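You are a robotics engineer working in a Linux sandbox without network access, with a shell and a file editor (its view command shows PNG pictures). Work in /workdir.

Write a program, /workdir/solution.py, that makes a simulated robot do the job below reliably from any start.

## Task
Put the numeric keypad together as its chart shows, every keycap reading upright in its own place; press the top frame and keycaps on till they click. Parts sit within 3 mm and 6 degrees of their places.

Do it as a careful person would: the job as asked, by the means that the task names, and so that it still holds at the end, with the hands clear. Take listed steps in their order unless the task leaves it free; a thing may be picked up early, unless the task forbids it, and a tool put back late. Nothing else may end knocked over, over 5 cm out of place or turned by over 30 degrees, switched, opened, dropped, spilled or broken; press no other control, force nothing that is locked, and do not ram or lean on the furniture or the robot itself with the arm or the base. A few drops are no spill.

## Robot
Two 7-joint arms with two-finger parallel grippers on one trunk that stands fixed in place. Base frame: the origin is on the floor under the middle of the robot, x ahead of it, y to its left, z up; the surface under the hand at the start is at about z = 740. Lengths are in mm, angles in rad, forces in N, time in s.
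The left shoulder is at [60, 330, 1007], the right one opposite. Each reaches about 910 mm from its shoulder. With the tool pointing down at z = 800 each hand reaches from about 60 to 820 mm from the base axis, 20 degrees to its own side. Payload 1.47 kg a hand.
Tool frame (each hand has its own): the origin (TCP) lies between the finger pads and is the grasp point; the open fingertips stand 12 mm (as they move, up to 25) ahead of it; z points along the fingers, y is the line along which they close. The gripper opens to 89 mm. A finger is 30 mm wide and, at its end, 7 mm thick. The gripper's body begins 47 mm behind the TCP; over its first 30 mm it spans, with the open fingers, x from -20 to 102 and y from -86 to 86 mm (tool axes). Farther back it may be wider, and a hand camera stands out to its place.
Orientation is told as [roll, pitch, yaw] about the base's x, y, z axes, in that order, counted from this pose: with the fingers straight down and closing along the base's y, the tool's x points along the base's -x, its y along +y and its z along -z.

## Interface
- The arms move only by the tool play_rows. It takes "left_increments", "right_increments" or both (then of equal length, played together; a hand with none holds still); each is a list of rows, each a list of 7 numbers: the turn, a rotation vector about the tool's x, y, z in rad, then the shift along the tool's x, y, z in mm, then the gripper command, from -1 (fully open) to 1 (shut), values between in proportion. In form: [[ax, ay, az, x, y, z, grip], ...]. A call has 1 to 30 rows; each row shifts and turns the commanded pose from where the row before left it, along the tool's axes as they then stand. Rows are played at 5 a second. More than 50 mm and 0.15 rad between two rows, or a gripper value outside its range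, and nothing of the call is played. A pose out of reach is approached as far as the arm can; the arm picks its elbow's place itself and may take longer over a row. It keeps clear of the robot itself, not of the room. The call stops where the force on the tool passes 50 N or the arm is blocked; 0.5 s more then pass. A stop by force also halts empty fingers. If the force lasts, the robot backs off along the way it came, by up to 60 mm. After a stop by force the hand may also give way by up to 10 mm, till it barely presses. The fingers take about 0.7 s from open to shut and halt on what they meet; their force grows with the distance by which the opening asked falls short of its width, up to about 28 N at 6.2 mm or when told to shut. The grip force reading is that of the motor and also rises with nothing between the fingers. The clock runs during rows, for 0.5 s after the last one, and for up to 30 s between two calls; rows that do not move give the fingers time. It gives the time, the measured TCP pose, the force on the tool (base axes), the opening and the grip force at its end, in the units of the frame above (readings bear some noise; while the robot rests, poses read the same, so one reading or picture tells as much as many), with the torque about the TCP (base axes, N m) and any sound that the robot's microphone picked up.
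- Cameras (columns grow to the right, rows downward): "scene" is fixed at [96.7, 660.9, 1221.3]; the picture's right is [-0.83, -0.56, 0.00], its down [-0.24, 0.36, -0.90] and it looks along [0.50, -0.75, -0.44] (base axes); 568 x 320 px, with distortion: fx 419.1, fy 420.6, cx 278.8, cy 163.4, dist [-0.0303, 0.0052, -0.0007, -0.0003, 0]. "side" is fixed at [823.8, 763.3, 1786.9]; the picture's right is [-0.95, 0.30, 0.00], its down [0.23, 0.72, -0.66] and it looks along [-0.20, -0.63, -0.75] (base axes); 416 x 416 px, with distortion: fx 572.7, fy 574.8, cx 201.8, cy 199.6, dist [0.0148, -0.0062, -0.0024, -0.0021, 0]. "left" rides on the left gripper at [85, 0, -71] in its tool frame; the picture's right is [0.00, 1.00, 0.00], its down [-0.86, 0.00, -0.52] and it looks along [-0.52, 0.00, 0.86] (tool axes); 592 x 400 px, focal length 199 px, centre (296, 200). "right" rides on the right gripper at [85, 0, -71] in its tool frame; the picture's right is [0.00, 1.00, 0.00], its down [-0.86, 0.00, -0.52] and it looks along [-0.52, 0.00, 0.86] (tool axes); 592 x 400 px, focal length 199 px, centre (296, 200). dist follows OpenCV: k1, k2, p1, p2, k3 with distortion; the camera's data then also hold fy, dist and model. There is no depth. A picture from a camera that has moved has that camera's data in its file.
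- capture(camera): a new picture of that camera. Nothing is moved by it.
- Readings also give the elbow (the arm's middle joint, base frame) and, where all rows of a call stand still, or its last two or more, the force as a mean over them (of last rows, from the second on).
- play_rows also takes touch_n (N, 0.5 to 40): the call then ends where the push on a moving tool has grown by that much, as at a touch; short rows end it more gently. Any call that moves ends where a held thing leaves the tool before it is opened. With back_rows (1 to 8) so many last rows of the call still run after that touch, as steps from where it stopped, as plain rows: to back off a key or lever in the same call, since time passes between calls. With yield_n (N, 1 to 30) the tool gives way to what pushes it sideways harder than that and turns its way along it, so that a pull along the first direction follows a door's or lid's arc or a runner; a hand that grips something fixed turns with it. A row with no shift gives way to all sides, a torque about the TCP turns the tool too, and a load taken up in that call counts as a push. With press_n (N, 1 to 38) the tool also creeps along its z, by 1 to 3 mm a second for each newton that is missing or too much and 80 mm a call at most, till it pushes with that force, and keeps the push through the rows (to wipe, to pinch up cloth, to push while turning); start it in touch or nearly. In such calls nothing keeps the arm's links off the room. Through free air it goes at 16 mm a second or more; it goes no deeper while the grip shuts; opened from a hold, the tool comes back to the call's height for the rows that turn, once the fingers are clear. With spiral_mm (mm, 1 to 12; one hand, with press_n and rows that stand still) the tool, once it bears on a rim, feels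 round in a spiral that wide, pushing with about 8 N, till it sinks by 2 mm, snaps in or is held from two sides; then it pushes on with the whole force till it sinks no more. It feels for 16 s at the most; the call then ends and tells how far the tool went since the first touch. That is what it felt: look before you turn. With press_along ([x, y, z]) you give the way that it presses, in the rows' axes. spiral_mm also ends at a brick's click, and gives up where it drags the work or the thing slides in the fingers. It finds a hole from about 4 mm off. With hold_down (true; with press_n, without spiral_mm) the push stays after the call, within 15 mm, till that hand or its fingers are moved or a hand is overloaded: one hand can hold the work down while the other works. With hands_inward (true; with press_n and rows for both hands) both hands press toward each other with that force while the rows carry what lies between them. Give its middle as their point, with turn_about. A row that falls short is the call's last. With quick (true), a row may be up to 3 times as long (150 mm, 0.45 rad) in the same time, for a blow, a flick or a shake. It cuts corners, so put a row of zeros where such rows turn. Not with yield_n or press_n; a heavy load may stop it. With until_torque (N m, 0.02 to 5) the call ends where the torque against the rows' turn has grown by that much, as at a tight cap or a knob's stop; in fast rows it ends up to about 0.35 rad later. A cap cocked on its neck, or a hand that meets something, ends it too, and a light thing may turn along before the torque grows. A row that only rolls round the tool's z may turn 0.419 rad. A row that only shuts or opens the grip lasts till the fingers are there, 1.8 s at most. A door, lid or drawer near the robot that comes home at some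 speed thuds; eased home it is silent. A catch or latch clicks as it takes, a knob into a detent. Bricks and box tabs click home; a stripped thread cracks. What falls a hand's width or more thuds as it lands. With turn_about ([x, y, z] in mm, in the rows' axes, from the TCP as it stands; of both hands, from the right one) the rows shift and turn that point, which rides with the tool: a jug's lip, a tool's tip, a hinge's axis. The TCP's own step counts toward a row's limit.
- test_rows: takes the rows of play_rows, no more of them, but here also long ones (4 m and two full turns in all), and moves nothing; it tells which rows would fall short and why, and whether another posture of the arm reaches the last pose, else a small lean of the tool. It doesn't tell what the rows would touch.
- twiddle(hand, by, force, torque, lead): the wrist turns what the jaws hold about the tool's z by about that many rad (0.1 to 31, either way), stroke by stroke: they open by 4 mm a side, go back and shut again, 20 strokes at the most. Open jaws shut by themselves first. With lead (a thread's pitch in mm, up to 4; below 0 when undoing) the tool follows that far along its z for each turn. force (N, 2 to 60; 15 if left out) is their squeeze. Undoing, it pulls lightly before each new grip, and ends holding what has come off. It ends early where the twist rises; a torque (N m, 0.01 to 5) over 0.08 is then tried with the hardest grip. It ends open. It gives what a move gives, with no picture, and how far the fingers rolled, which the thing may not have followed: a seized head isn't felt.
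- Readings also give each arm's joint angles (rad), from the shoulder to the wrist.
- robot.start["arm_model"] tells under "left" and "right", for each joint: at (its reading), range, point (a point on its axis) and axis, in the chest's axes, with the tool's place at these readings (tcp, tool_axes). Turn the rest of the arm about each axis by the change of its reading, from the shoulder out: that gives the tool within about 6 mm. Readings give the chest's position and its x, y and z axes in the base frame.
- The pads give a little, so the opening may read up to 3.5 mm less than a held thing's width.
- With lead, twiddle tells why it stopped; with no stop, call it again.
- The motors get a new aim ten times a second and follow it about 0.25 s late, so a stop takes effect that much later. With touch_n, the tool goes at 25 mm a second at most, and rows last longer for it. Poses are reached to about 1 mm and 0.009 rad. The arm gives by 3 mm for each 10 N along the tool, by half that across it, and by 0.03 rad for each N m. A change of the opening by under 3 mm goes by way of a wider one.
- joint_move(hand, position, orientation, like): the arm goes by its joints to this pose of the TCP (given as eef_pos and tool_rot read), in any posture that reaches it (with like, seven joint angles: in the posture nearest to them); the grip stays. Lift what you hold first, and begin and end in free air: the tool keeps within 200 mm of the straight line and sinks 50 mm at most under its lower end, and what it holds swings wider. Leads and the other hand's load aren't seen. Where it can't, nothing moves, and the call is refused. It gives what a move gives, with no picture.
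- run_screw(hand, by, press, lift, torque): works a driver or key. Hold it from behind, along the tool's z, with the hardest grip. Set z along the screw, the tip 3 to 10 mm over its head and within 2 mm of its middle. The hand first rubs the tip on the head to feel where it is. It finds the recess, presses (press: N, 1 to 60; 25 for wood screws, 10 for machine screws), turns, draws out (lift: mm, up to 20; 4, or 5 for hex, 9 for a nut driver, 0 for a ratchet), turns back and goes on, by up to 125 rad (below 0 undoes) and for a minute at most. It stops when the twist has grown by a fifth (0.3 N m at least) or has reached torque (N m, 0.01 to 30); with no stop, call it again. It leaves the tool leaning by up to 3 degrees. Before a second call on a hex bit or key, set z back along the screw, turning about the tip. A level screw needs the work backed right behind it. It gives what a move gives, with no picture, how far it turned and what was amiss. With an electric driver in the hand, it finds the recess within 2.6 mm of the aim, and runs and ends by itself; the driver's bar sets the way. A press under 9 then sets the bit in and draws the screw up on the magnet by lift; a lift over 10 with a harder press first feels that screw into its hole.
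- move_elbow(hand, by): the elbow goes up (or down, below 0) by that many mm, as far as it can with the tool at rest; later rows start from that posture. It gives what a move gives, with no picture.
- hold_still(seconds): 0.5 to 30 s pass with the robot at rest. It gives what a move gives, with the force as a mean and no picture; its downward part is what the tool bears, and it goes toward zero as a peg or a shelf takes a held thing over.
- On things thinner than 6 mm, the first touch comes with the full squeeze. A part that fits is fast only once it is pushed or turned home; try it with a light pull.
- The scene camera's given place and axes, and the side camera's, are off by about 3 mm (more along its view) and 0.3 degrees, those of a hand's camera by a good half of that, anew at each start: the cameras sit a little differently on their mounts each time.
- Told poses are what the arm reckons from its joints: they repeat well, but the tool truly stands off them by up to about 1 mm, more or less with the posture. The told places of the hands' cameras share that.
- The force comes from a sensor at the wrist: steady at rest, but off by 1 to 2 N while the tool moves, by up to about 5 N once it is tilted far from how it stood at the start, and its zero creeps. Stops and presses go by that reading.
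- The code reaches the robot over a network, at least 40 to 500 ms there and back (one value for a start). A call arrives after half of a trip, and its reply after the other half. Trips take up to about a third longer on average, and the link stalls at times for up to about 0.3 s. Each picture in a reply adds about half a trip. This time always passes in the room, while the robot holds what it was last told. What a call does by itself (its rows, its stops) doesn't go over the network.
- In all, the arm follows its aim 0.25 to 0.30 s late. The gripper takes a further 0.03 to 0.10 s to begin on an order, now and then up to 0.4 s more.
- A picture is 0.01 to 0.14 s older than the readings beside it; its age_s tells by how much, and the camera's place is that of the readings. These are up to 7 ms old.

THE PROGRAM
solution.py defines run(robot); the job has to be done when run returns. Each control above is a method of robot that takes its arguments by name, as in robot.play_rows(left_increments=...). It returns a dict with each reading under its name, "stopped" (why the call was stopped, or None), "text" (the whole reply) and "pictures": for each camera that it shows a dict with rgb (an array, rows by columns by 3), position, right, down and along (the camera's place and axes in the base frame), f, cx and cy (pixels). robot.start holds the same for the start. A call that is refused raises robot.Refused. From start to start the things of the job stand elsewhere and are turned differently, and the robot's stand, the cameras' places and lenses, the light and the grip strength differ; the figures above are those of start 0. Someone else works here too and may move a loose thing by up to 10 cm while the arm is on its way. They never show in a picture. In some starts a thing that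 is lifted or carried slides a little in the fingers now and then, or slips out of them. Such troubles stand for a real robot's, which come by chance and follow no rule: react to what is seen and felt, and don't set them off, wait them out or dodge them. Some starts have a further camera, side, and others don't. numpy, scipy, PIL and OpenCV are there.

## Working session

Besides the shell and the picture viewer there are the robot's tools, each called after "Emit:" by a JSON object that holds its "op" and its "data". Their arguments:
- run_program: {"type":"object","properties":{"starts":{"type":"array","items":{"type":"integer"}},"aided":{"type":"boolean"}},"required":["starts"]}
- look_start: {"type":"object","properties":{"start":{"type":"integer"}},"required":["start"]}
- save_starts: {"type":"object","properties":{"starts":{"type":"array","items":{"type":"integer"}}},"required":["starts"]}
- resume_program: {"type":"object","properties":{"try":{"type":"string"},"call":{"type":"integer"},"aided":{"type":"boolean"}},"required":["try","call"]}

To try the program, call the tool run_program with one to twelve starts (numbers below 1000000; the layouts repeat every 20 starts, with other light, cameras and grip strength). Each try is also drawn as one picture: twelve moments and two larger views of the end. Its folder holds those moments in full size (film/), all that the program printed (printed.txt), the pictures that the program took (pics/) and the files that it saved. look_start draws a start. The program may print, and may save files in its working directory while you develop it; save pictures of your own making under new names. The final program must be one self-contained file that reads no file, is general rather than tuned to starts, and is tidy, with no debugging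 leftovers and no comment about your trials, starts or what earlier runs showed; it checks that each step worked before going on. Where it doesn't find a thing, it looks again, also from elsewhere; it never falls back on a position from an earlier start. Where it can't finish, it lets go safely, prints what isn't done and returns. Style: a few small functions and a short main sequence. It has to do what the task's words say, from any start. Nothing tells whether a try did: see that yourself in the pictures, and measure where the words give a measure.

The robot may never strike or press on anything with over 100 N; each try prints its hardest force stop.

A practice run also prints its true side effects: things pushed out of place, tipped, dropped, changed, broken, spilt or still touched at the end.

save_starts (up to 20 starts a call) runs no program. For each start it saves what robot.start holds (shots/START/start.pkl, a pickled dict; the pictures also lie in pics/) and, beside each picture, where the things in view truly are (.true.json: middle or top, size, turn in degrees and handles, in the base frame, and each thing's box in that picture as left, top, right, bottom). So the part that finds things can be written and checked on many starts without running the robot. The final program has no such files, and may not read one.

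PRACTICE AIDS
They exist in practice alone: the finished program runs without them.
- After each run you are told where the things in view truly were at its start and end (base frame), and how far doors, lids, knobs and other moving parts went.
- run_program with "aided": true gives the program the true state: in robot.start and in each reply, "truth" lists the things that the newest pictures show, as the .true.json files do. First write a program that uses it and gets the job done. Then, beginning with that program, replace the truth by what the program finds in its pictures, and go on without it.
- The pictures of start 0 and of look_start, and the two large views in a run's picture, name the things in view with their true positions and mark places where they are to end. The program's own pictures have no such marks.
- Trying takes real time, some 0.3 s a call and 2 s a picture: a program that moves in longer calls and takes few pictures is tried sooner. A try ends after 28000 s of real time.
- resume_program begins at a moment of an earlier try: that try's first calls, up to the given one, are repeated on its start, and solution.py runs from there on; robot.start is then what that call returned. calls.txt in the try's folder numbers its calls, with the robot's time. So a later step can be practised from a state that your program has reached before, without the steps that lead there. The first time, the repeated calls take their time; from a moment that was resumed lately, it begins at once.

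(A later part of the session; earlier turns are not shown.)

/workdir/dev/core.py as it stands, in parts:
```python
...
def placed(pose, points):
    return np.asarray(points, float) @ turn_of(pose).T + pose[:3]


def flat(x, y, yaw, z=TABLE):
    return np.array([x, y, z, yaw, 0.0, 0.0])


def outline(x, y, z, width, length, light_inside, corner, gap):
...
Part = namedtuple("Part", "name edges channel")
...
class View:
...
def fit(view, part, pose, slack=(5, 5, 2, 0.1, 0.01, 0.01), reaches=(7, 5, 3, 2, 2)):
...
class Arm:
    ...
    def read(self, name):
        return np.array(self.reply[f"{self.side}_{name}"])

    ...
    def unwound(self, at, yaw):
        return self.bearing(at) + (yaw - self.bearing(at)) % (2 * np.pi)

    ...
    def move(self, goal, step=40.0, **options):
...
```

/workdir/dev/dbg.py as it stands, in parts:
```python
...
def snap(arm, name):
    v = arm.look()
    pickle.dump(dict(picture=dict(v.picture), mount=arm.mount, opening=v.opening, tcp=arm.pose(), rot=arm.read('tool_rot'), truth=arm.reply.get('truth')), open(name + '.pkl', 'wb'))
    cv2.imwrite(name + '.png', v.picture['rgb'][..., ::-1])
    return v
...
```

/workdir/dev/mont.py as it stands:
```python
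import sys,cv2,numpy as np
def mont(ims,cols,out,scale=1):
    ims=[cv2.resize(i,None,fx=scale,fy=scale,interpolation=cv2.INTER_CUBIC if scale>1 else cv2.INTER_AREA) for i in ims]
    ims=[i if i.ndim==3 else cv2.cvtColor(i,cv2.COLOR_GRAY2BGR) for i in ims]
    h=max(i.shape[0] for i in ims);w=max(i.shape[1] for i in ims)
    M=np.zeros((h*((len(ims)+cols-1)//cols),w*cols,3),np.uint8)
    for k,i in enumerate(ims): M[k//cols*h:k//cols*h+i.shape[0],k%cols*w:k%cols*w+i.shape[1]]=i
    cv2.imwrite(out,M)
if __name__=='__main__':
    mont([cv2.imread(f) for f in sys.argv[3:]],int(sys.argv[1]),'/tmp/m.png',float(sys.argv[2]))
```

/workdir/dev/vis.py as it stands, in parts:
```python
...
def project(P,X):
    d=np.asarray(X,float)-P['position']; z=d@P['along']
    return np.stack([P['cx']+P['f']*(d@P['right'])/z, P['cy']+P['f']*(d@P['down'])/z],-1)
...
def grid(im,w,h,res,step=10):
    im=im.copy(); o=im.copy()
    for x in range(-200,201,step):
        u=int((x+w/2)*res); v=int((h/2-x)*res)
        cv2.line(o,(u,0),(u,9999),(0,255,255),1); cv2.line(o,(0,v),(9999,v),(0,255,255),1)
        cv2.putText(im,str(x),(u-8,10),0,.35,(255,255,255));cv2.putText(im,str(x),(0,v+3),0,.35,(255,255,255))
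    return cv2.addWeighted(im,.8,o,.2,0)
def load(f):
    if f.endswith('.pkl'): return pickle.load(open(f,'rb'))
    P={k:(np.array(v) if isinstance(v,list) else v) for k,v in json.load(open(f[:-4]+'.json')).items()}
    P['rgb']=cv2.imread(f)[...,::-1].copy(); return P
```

View /tmp/m.png

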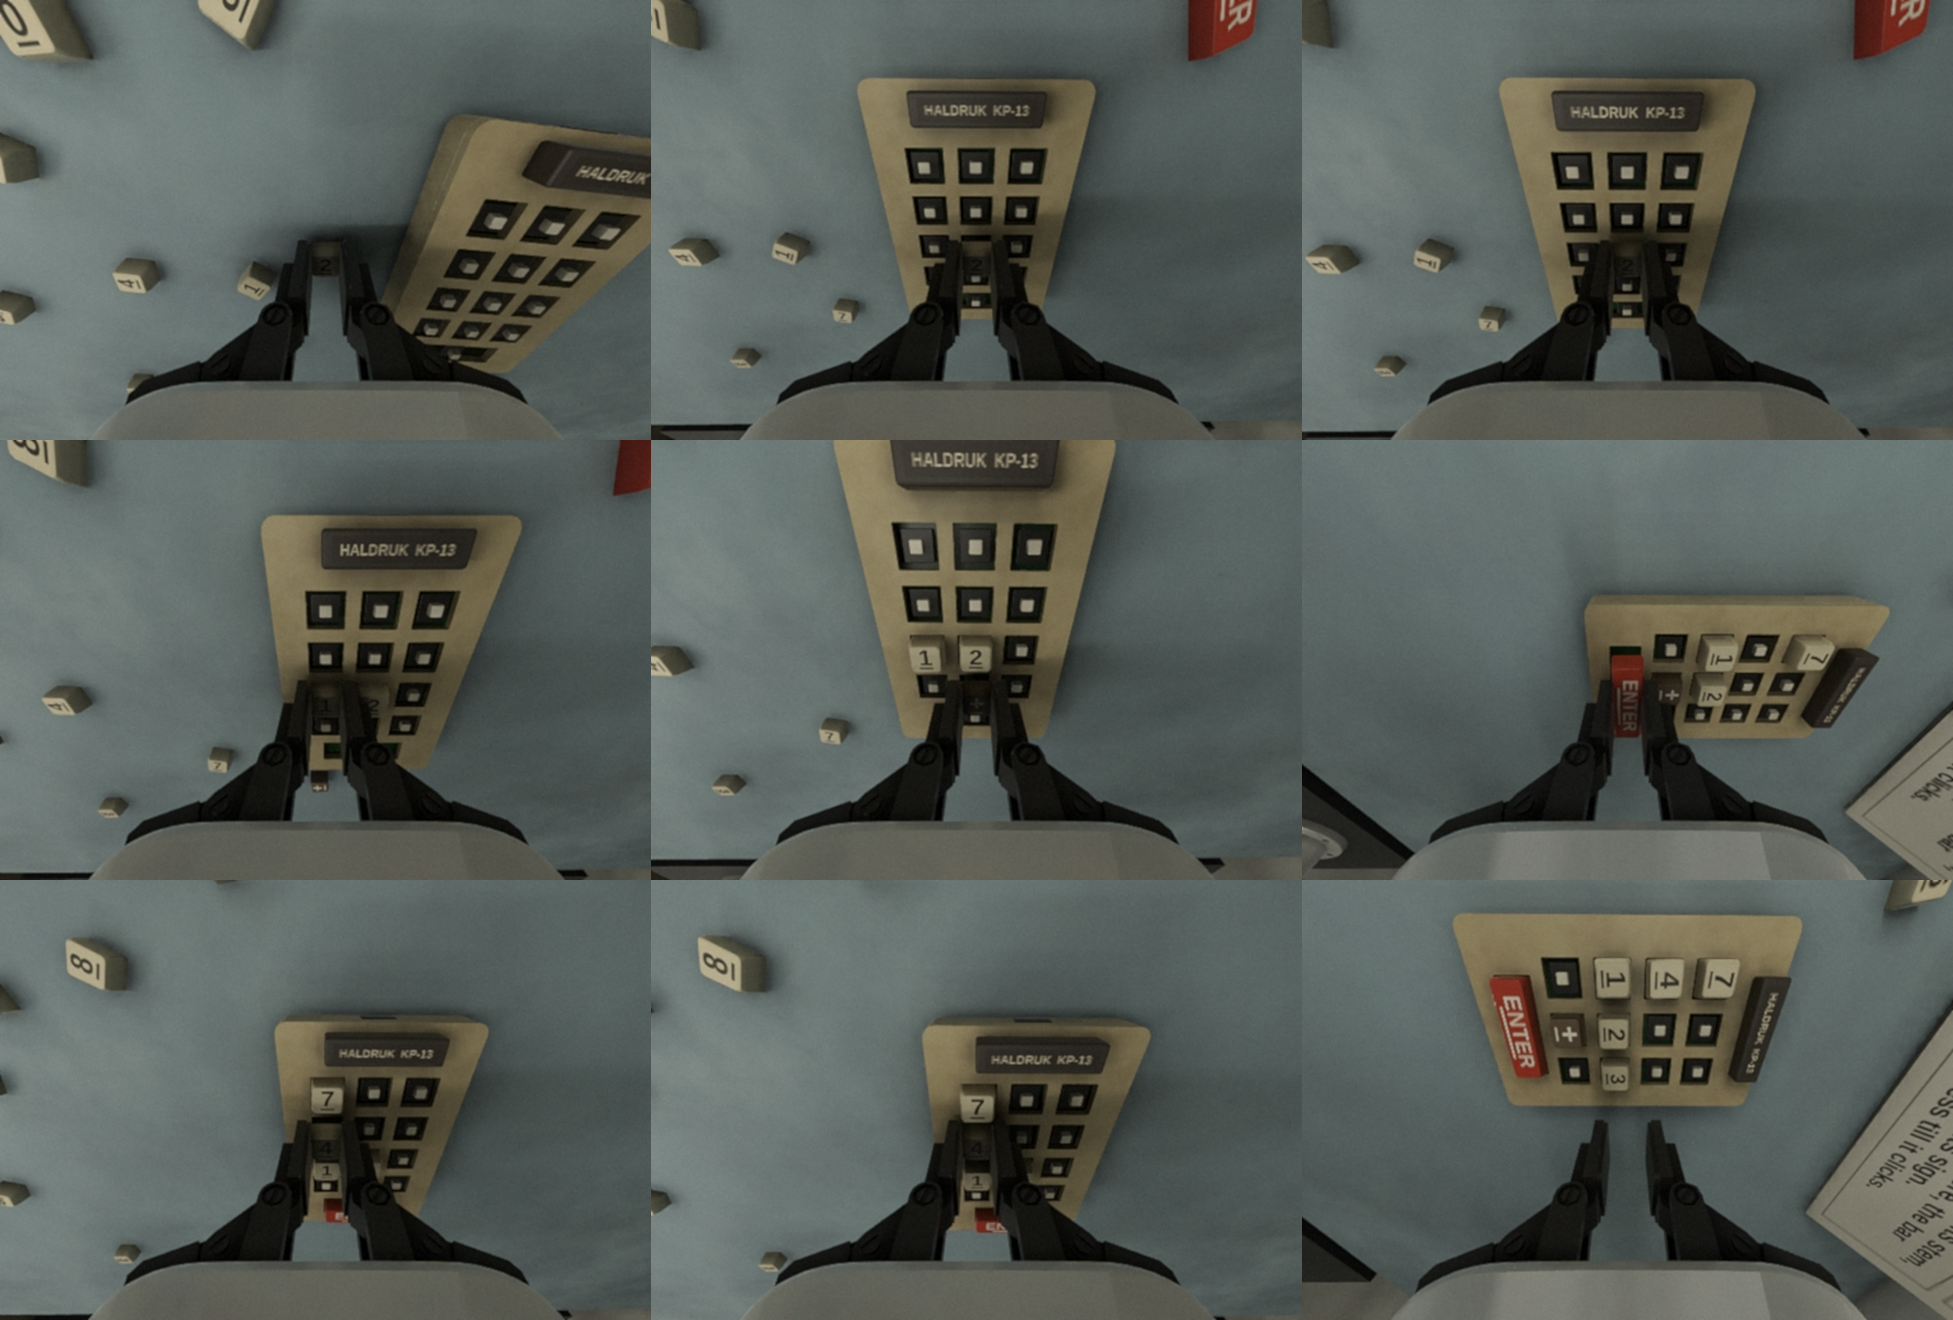

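```bash
cd /workdir/dev; cat > dv.py <<'E'
import pickle,cv2,numpy as np
from mont import mont
np.set_printoptions(precision=3,suppress=True,linewidth=200)
def loadv(f,M):
    d=pickle.load(open(f,'rb')); v=M.View(d['picture'],d['mount'],d['opening']); v.d=d; return v
def top(v,M,pose,w,h,res,z=0):
    xs=(np.arange(int(w*res))+.5)/res-w/2; ys=h/2-(np.arange(int(h*res))+.5)/res
    X,Y=np.meshgrid(xs,ys)
    uv=v.project(M.placed(pose,np.stack([X,Y,np.full_like(X,z)],-1)))
    return np.clip(cv2.remap(v.rgb,np.float32(uv),None,cv2.INTER_CUBIC),0,255).astype(np.uint8)[...,::-1].copy()
NAMES = dict(zip('0123456789+=E', [n + ' keycap' for n in 'zero one two three four five six seven eight nine plus equals enter'.split()]))
E
cat > t4.py <<'E'
from dv import *; import core as M; from vis import grid
ims=[]
for sg in '0123456789+=E':
    v=loadv(f'../runs/007_start0/k{sg}_0.pkl',M)
    t=[t for t in v.d['truth'] if t['name']==NAMES[sg]][0]
    p=M.flat(*t['centre'][:2],np.radians(t['yaw']))
    w=51 if sg=='E' else 15
    CAP = M.Part('cap', np.array(M.outline(0, 0, 12, w, 15, True, 3, 1.5)), (1, 0, -.4))
    p,s=M.fit(v,CAP,p,slack=(2,2,.01,.01,.001,.001),reaches=(6,4,3,2,2))
    if sg=='E': 
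        e=grid(cv2.convertScaleAbs(top(v,M,p,72,24,18,12),alpha=1.4),72,24,18,2); ims+=[e[:,i*432:i*432+432] for i in range(3)]
    else: ims.append(grid(cv2.convertScaleAbs(top(v,M,p,24,24,18,12),alpha=1.4),24,24,18,2))
mont(ims,4,'/tmp/m.png')
from vis import load,project
from scipy.optimize import least_squares
P=load('../runs/002_start0/chart.pkl')
def ray(u,v): return P['along']+P['right']*(u/1.6-296)/P['f']+P['down']*(v/1.6-200)/P['f']
for u,v in ((183,125),(762,128)):
    r=ray(u,v); b=P['position']+r*(740-P['position'][2])/r[2]; print(b)
    r=ray(u+(-2 if u<400 else 2),510); t=P['position']+r*(b[1]-P['position'][1])/r[1]; print(t,np.degrees(np.arctan2(t[0]-b[0],t[2]-740)))
E
python3 t4.py
```

```text
[ 781.659 -274.078  740.   ]
[ 922.941 -274.078  984.564] 30.01476479759744
[784.063 152.566 740.   ]
[923.933 152.566 983.541] 29.86962460298044
```

View /tmp/m.png

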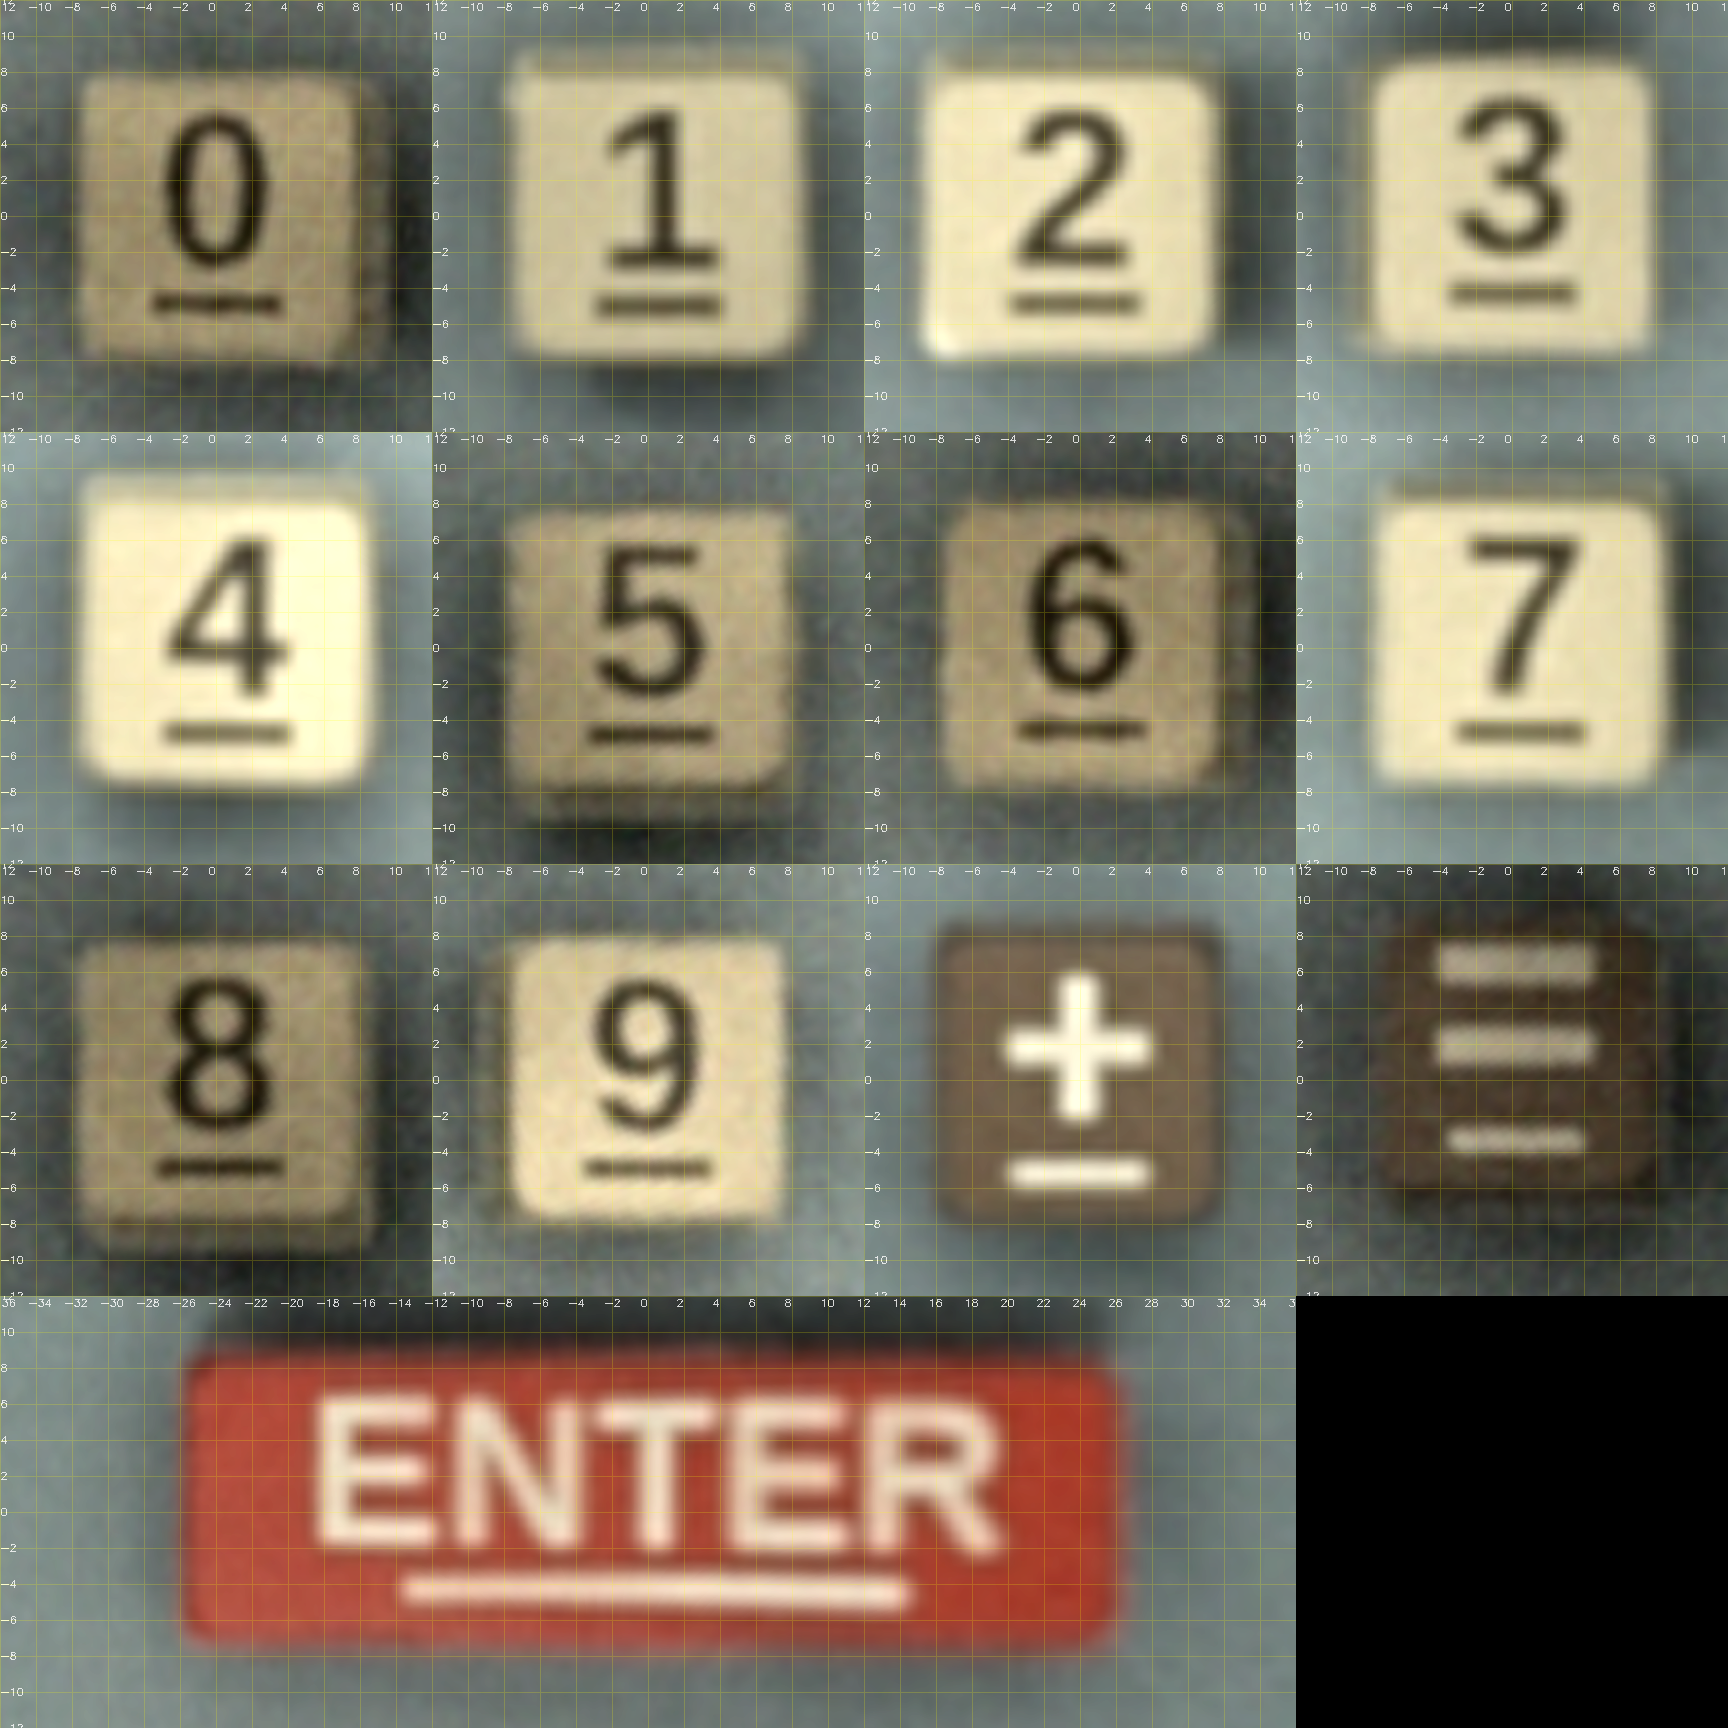

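```bash
cd /workdir/dev; cat > e3.py <<'E'

def run(robot):
    L, R = Arm(robot, 'left'), Arm(robot, 'right')
    def go(A, x, y, z, yaw, lean=0):
        r = A.move([x, y, z, A.unwound(np.array([x, y]), yaw), lean]); print(A.side, r, A.reply['clock'], A.read('eef_pos'), A.read('joint angles'), A.read('elbow'))
    go(R, 400, -420, 1000, -1.57)
    go(L, 450, 150, 1000, 1.57); snap(L, 's0')
    go(L, 700, 130, 1000, 1.57); snap(L, 's1')
    go(L, 400, 420, 1000, 1.57)
    go(R, 450, -430, 1000, -1.57); snap(R, 's2')
    go(R, 680, -430, 1000, -1.57); snap(R, 's3')
    go(R, 680, -170, 1000, -1.57); snap(R, 's4')
    go(R, 430, -130, 1000, -1.57); snap(R, 's5')
E
cat core.py dbg.py e3.py > ../solution.py
```

```text
(no output)
```

Emit:
{"op": "run_program", "data": {"starts": [4,9,17,18], "aided": true}}

```text
start 4: the program ran to its end; ended at 20 s after 14 calls; force stops 0; side effects: none; picture: runs/008_start4/film.png
truly, at the start (base frame, mm): keypad case middle [411.0, -314.0, 749.0], turned 83.0 degrees; switch board middle [667.0, -405.0, 746.0], turned 119.0 degrees; top frame middle [638.0, -587.0, 750.0], turned 61.0 degrees; seven keycap middle [753.0, -166.0, 746.0], turned -176.0 degrees; eight keycap middle [563.0, 52.0, 746.0], turned 140.0 degrees; nine keycap middle [493.0, -52.0, 746.0], turned 44.0 degrees; four keycap middle [688.0, 103.0, 746.0], turned -75.0 degrees; five keycap middle [663.0, -186.0, 746.0], turned -117.0 degrees; six keycap middle [712.0, -168.0, 746.0], turned 66.0 degrees; one keycap middle [475.0, -212.0, 746.0], turned 13.0 degrees; two keycap middle [608.0, -135.0, 746.0], turned -5.0 degrees; three keycap middle [737.0, -266.0, 746.0], turned 158.0 degrees; zero keycap middle [819.0,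 21.0, 746.0], turned 37.0 degrees; plus keycap middle [474.0, -124.0, 746.0], turned -107.0 degrees; equals keycap middle [554.0, -165.0, 746.0], turned -142.0 degrees; enter keycap middle [675.0, -57.0, 746.0], turned 151.0 degrees
truly, at the end (base frame, mm): keypad case middle [411.0, -314.0, 749.0], turned 83.0 degrees; switch board middle [667.0, -405.0, 746.0], turned 119.0 degrees; top frame middle [638.0, -587.0, 750.0], turned 61.0 degrees; seven keycap middle [753.0, -166.0, 746.0], turned -176.0 degrees; eight keycap middle [563.0, 52.0, 746.0], turned 140.0 degrees; nine keycap middle [493.0, -52.0, 746.0], turned 44.0 degrees; four keycap middle [688.0, 103.0, 746.0], turned -75.0 degrees; five keycap middle [663.0, -186.0, 746.0], turned -117.0 degrees; six keycap middle [712.0, -168.0, 746.0], turned 66.0 degrees; one keycap middle [475.0, -212.0, 746.0], turned 13.0 degrees; two keycap middle [608.0, -135.0, 746.0], turned -5.0 degrees; three keycap middle [737.0, -266.0, 746.0], turned 158.0 degrees; zero keycap middle [819.0, 21.0, 746.0], turned 37.0 degrees; plus keycap middle [474.0, -124.0, 746.0], turned -107.0 degrees; equals keycap middle [554.0, -165.0, 746.0], turned -142.0 degrees; enter keycap middle [675.0, -57.0, 746.0], turned 151.0 degrees
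right None 3.0 [ 400.3 -420.6  999.4] [ 0.763 -0.663 -0.82   2.325 -0.478  1.339 -1.386] [ -22.9 -462.9 1260. ]
left None 6.0 [ 449.9  149.7 1000.4] [ 0.354 -0.154  0.075  2.112  0.007  1.183 -1.141] [  65.1  324.  1305. ]
left None 8.9 [ 700.   130.5 1000.6] [ 0.29   0.84   0.037  0.714 -0.033  1.588 -1.258] [ 302.1  256.  1164. ]
left None 12.7 [ 400.3  418.6 1000.7] [-0.033 -0.433 -0.188  2.354 -0.087  1.211 -1.747] [ -17.1  336.9 1295.2]
right None 13.7 [ 450.2 -430.4  999.9] [ 0.888 -0.469 -0.976  2.176 -0.401  1.272 -1.478] [  27.  -439.9 1282.1]
right None 15.7 [ 680.5 -430.1  999.1] [ 0.382  0.75  -0.948  1.138  0.588  1.517 -2.019] [ 282.  -286.1 1200. ]
right None 17.8 [ 679.5 -170.7  999.6] [ 0.74   0.791 -0.918  1.049  0.597  1.545 -1.588] [ 257.9 -205.2 1191. ]
right None 20.1 [ 429.7 -130.8  999.5] [ 1.635 -0.379 -1.007  2.133 -0.337  1.236 -0.798] [ 109.9 -409.  1289.9]

start 9: the program ran to its end; ended at 28 s after 14 calls; force stops 0; side effects: none; picture: runs/008_start9/film.png
truly, at the start (base frame, mm): keypad case middle [698.0, -133.0, 749.0], turned 8.0 degrees; switch board middle [514.0, -287.0, 746.0], turned -84.0 degrees; top frame middle [593.0, -472.0, 750.0], turned 171.0 degrees; seven keycap middle [421.0, 66.0, 746.0], turned -45.0 degrees; eight keycap middle [657.0, 134.0, 746.0], turned 118.0 degrees; nine keycap middle [518.0, 94.0, 746.0], turned -154.0 degrees; four keycap middle [496.0, -181.0, 746.0], turned -168.0 degrees; five keycap middle [403.0, 107.0, 746.0], turned 31.0 degrees; six keycap middle [639.0, -4.0, 746.0], turned 137.0 degrees; one keycap middle [708.0, 212.0, 746.0], turned -88.0 degrees; two keycap middle [733.0, 66.0, 746.0], turned 90.0 degrees; three keycap middle [561.0,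 -86.0, 746.0], turned 72.0 degrees; zero keycap middle [571.0, -176.0, 746.0], turned -24.0 degrees; plus keycap middle [676.0, 52.0, 746.0], turned -175.0 degrees; equals keycap middle [632.0, 49.0, 746.0], turned -129.0 degrees; enter keycap middle [539.0, 16.0, 746.0], turned 22.0 degrees
truly, at the end (base frame, mm): keypad case middle [698.0, -133.0, 749.0], turned 8.0 degrees; switch board middle [514.0, -287.0, 746.0], turned -84.0 degrees; top frame middle [593.0, -472.0, 750.0], turned 171.0 degrees; seven keycap middle [421.0, 66.0, 746.0], turned -45.0 degrees; eight keycap middle [657.0, 134.0, 746.0], turned 118.0 degrees; nine keycap middle [518.0, 94.0, 746.0], turned -154.0 degrees; four keycap middle [496.0, -181.0, 746.0], turned -168.0 degrees; five keycap middle [403.0, 107.0, 746.0], turned 31.0 degrees; six keycap middle [639.0, -4.0, 746.0], turned 137.0 degrees; one keycap middle [708.0, 212.0, 746.0], turned -88.0 degrees; two keycap middle [733.0, 66.0, 746.0], turned 90.0 degrees; three keycap middle [561.0, -86.0, 746.0], turned 72.0 degrees; zero keycap middle [571.0, -176.0, 746.0], turned -24.0 degrees; plus keycap middle [676.0, 52.0, 746.0], turned -175.0 degrees; equals keycap middle [632.0, 49.0, 746.0], turned -129.0 degrees; enter keycap middle [539.0, 16.0, 746.0], turned 22.0 degrees
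right None 3.3 [ 399.3 -419.8 1000.5] [ 0.586 -0.576 -0.693  2.34  -0.377  1.286 -1.482] [ -26.1 -428.  1275. ]
left None 6.8 [ 449.6  149.9 1000.4] [ 0.648 -0.155 -0.202  2.108 -0.031  1.189 -1.112] [  71.   334.9 1303.9]
left None 11.1 [ 699.2  130.  1001.1] [ 0.382  0.852 -0.206  0.698  0.155  1.604 -1.323] [ 299.9  245.  1161. ]
left None 16.2 [ 399.8  419.  1000. ] [ 0.298 -0.476 -0.469  2.347 -0.222  1.239 -1.625] [ -22.1  380.  1289. ]
right None 17.7 [ 450.1 -430.8 1000.5] [ 0.67  -0.37  -0.812  2.19  -0.288  1.227 -1.578] [  27.  -404.9 1293. ]
right None 20.8 [ 680.4 -429.9 1000.3] [ 0.325  0.702 -0.819  1.141  0.489  1.489 -1.976] [ 277.9 -296.9 1208. ]
right None 24.0 [ 680.  -171.3  999.7] [ 0.66   0.73  -0.731  1.054  0.456  1.506 -1.531] [ 258.9 -220.  1198.9]
right None 27.2 [ 429.4 -130.5  999.4] [ 1.351 -0.269 -0.775  2.143 -0.208  1.199 -0.901] [  87.1 -379.2 1299. ]

start 17: the program ran to its end; ended at 20 s after 14 calls; force stops 0; side effects: none; picture: runs/008_start17/film.png
truly, at the start (base frame, mm): keypad case middle [638.0, -37.0, 749.0], turned -65.0 degrees; switch board middle [600.0, -231.0, 746.0], turned -60.0 degrees; top frame middle [685.0, -442.0, 750.0], turned 176.0 degrees; seven keycap middle [590.0, 246.0, 746.0], turned -10.0 degrees; eight keycap middle [660.0, 252.0, 746.0], turned -97.0 degrees; nine keycap middle [396.0, -9.0, 746.0], turned 129.0 degrees; four keycap middle [444.0, -97.0, 746.0], turned 23.0 degrees; five keycap middle [594.0, 157.0, 746.0], turned -136.0 degrees; six keycap middle [357.0, 97.0, 746.0], turned 178.0 degrees; one keycap middle [658.0, 91.0, 746.0], turned -114.0 degrees; two keycap middle [479.0, 218.0, 746.0], turned 116.0 degrees; three keycap middle [421.0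, 35.0, 746.0], turned -111.0 degrees; zero keycap middle [702.0, 184.0, 746.0], turned 142.0 degrees; plus keycap middle [501.0, 88.0, 746.0], turned 17.0 degrees; equals keycap middle [506.0, 174.0, 746.0], turned -121.0 degrees; enter keycap middle [419.0, 188.0, 746.0], turned 14.0 degrees
truly, at the end (base frame, mm): keypad case middle [638.0, -37.0, 749.0], turned -65.0 degrees; switch board middle [600.0, -231.0, 746.0], turned -60.0 degrees; top frame middle [685.0, -442.0, 750.0], turned 176.0 degrees; seven keycap middle [590.0, 246.0, 746.0], turned -10.0 degrees; eight keycap middle [660.0, 252.0, 746.0], turned -97.0 degrees; nine keycap middle [396.0, -9.0, 746.0], turned 129.0 degrees; four keycap middle [444.0, -97.0, 746.0], turned 23.0 degrees; five keycap middle [594.0, 157.0, 746.0], turned -136.0 degrees; six keycap middle [357.0, 97.0, 746.0], turned 178.0 degrees; one keycap middle [658.0, 91.0, 746.0], turned -114.0 degrees; two keycap middle [479.0, 218.0, 746.0], turned 116.0 degrees; three keycap middle [421.0, 35.0, 746.0], turned -111.0 degrees; zero keycap middle [702.0, 184.0, 746.0], turned 142.0 degrees; plus keycap middle [501.0, 88.0, 746.0], turned 17.0 degrees; equals keycap middle [506.0, 174.0, 746.0], turned -121.0 degrees; enter keycap middle [419.0, 188.0, 746.0], turned 14.0 degrees
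right None 3.0 [ 399.3 -420.6 1000.2] [ 0.262 -0.473 -0.447  2.349 -0.204  1.234 -1.641] [ -22.  -375.8 1289. ]
left None 6.0 [ 449.9  150.1 1000. ] [ 1.122 -0.192 -0.642  2.108 -0.126  1.192 -1.037] [  82.  357. 1303.]
left None 8.1 [ 699.6  129.9 1000.7] [ 0.524  0.906 -0.606  0.682  0.464  1.644 -1.419] [ 297.9  227.1 1154. ]
left None 11.1 [ 399.6  419.8 1000.4] [ 0.689 -0.63  -0.768  2.337 -0.438  1.311 -1.429] [ -27.1  449.  1266.1]
right None 12.1 [ 449.6 -430.5 1000.4] [ 0.298 -0.279 -0.499  2.196 -0.138  1.199 -1.703] [  33.2 -365.1 1301. ]
right None 14.8 [ 678.6 -430.6 1001.2] [ 0.133  0.602 -0.466  1.166  0.264  1.431 -1.868] [ 266.  -326.1 1222. ]
right None 16.9 [ 678.5 -170.6 1001.3] [ 0.475  0.648 -0.379  1.073  0.227  1.459 -1.428] [ 261.1 -249.1 1210.9]
right None 19.9 [ 429.9 -130.5 1000.5] [ 0.826 -0.195 -0.307  2.142 -0.061  1.185 -1.023] [  67.2 -345.9 1304.1]

start 18: the program ran to its end; ended at 21 s after 14 calls; force stops 0; side effects: none; picture: runs/008_start18/film.png
truly, at the start (base frame, mm): keypad case middle [463.0, -329.0, 749.0], turned 11.0 degrees; switch board middle [647.0, -394.0, 746.0], turned 124.0 degrees; top frame middle [498.0, -601.0, 750.0], turned -55.0 degrees; seven keycap middle [367.0, -47.0, 746.0], turned -173.0 degrees; eight keycap middle [621.0, 100.0, 746.0], turned 38.0 degrees; nine keycap middle [634.0, 142.0, 746.0], turned -13.0 degrees; four keycap middle [631.0, 52.0, 746.0], turned -79.0 degrees; five keycap middle [478.0, 41.0, 746.0], turned 135.0 degrees; six keycap middle [578.0, -262.0, 746.0], turned 35.0 degrees; one keycap middle [567.0, -105.0, 746.0], turned -83.0 degrees; two keycap middle [635.0, -28.0, 746.0], turned -59.0 degrees; three keycap middle [669.0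, -126.0, 746.0], turned 142.0 degrees; zero keycap middle [437.0, 137.0, 746.0], turned 4.0 degrees; plus keycap middle [609.0, -136.0, 746.0], turned -41.0 degrees; equals keycap middle [782.0, 49.0, 746.0], turned 123.0 degrees; enter keycap middle [664.0, -209.0, 746.0], turned -144.0 degrees
truly, at the end (base frame, mm): keypad case middle [463.0, -329.0, 749.0], turned 11.0 degrees; switch board middle [647.0, -394.0, 746.0], turned 124.0 degrees; top frame middle [498.0, -601.0, 750.0], turned -55.0 degrees; seven keycap middle [367.0, -47.0, 746.0], turned -173.0 degrees; eight keycap middle [621.0, 100.0, 746.0], turned 38.0 degrees; nine keycap middle [634.0, 142.0, 746.0], turned -13.0 degrees; four keycap middle [631.0, 52.0, 746.0], turned -79.0 degrees; five keycap middle [478.0, 41.0, 746.0], turned 135.0 degrees; six keycap middle [578.0, -262.0, 746.0], turned 35.0 degrees; one keycap middle [567.0, -105.0, 746.0], turned -83.0 degrees; two keycap middle [635.0, -28.0, 746.0], turned -59.0 degrees; three keycap middle [669.0, -126.0, 746.0], turned 142.0 degrees; zero keycap middle [437.0, 137.0, 746.0], turned 4.0 degrees; plus keycap middle [609.0, -136.0, 746.0], turned -41.0 degrees; equals keycap middle [782.0, 49.0, 746.0], turned 123.0 degrees; enter keycap middle [664.0, -209.0, 746.0], turned -144.0 degrees
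right None 3.1 [ 399.3 -420.2  999.9] [ 0.613 -0.59  -0.717  2.339 -0.387  1.29  -1.471] [ -26.9 -432.9 1273. ]
left None 6.2 [450.  150.1 999.7] [ 0.565 -0.154 -0.126  2.112 -0.019  1.183 -1.121] [  68.9  332.2 1304.9]
left None 9.3 [ 699.9  129.7 1000.7] [ 0.358  0.846 -0.14   0.705  0.105  1.595 -1.306] [ 300.1  248.  1162. ]
left None 13.2 [399.6 419.1 999.7] [ 0.199 -0.461 -0.389  2.354 -0.18   1.225 -1.663] [ -21.1  366.9 1291.2]
right None 14.3 [ 449.8 -430.8 1000.1] [ 0.705 -0.382 -0.841  2.189 -0.297  1.232 -1.569] [  27.  -410.  1292.1]
right None 16.4 [ 680.2 -430.6 1001.1] [ 0.318  0.698 -0.808  1.14   0.485  1.489 -1.974] [ 277.1 -298.1 1208. ]
right None 18.6 [ 679.8 -171.4 1000.3] [ 0.668  0.737 -0.756  1.054  0.478  1.511 -1.543] [ 259.1 -219.  1199.1]
right None 20.9 [ 429.6 -131.  1000.5] [ 1.382 -0.283 -0.805  2.142 -0.218  1.203 -0.895] [  88.3 -383.  1299.1]
```

```bash
cd /workdir/dev; ls ../runs; cat > t5.py <<'E'
from dv import *; import core as M; import glob
ims=[]
for d in sorted(glob.glob('../runs/*/s0.pkl')):
    row=[];row2=[]
    for k in (1,3,4):
        v=loadv(d.replace('s0',f's{k}'),M)
        l=np.log(cv2.GaussianBlur(v.rgb,(0,0),.8)+8); w=l[...,0]-l[...,2]; t=np.percentile(w[:220],25)
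        print(d,k,np.percentile(w[:220],[5,25,50]))
        ims+=[v.picture['rgb'][:340,:,::-1],cv2.applyColorMap(np.uint8(np.clip((w-t+.1)/.7,0,1)*255),cv2.COLORMAP_TURBO)[:340]]
mont(ims,6,'/tmp/m.png',.56)
E
python3 t5.py
```

```text
002_start0
003_start14
004_start0
005_start0
006_start0
007_start0
008_start17
008_start18
008_start4
008_start9
../runs/008_start17/s0.pkl 1 [-0.132 -0.117  0.029]
../runs/008_start17/s0.pkl 3 [-0.126 -0.119 -0.112]
../runs/008_start17/s0.pkl 4 [-0.123 -0.113  0.   ]
../runs/008_start18/s0.pkl 1 [-0.084 -0.077 -0.07 ]
../runs/008_start18/s0.pkl 3 [-0.028 -0.014  0.006]
../runs/008_start18/s0.pkl 4 [-0.027 -0.015  0.003]
../runs/008_start4/s0.pkl 1 [-0.129 -0.121 -0.114]
../runs/008_start4/s0.pkl 3 [-0.186 -0.177  0.019]
../runs/008_start4/s0.pkl 4 [-0.19  -0.181 -0.165]
../runs/008_start9/s0.pkl 1 [-0.091 -0.079 -0.068]
../runs/008_start9/s0.pkl 3 [-0.21  -0.202 -0.189]
../runs/008_start9/s0.pkl 4 [-0.207 -0.195 -0.149]
```

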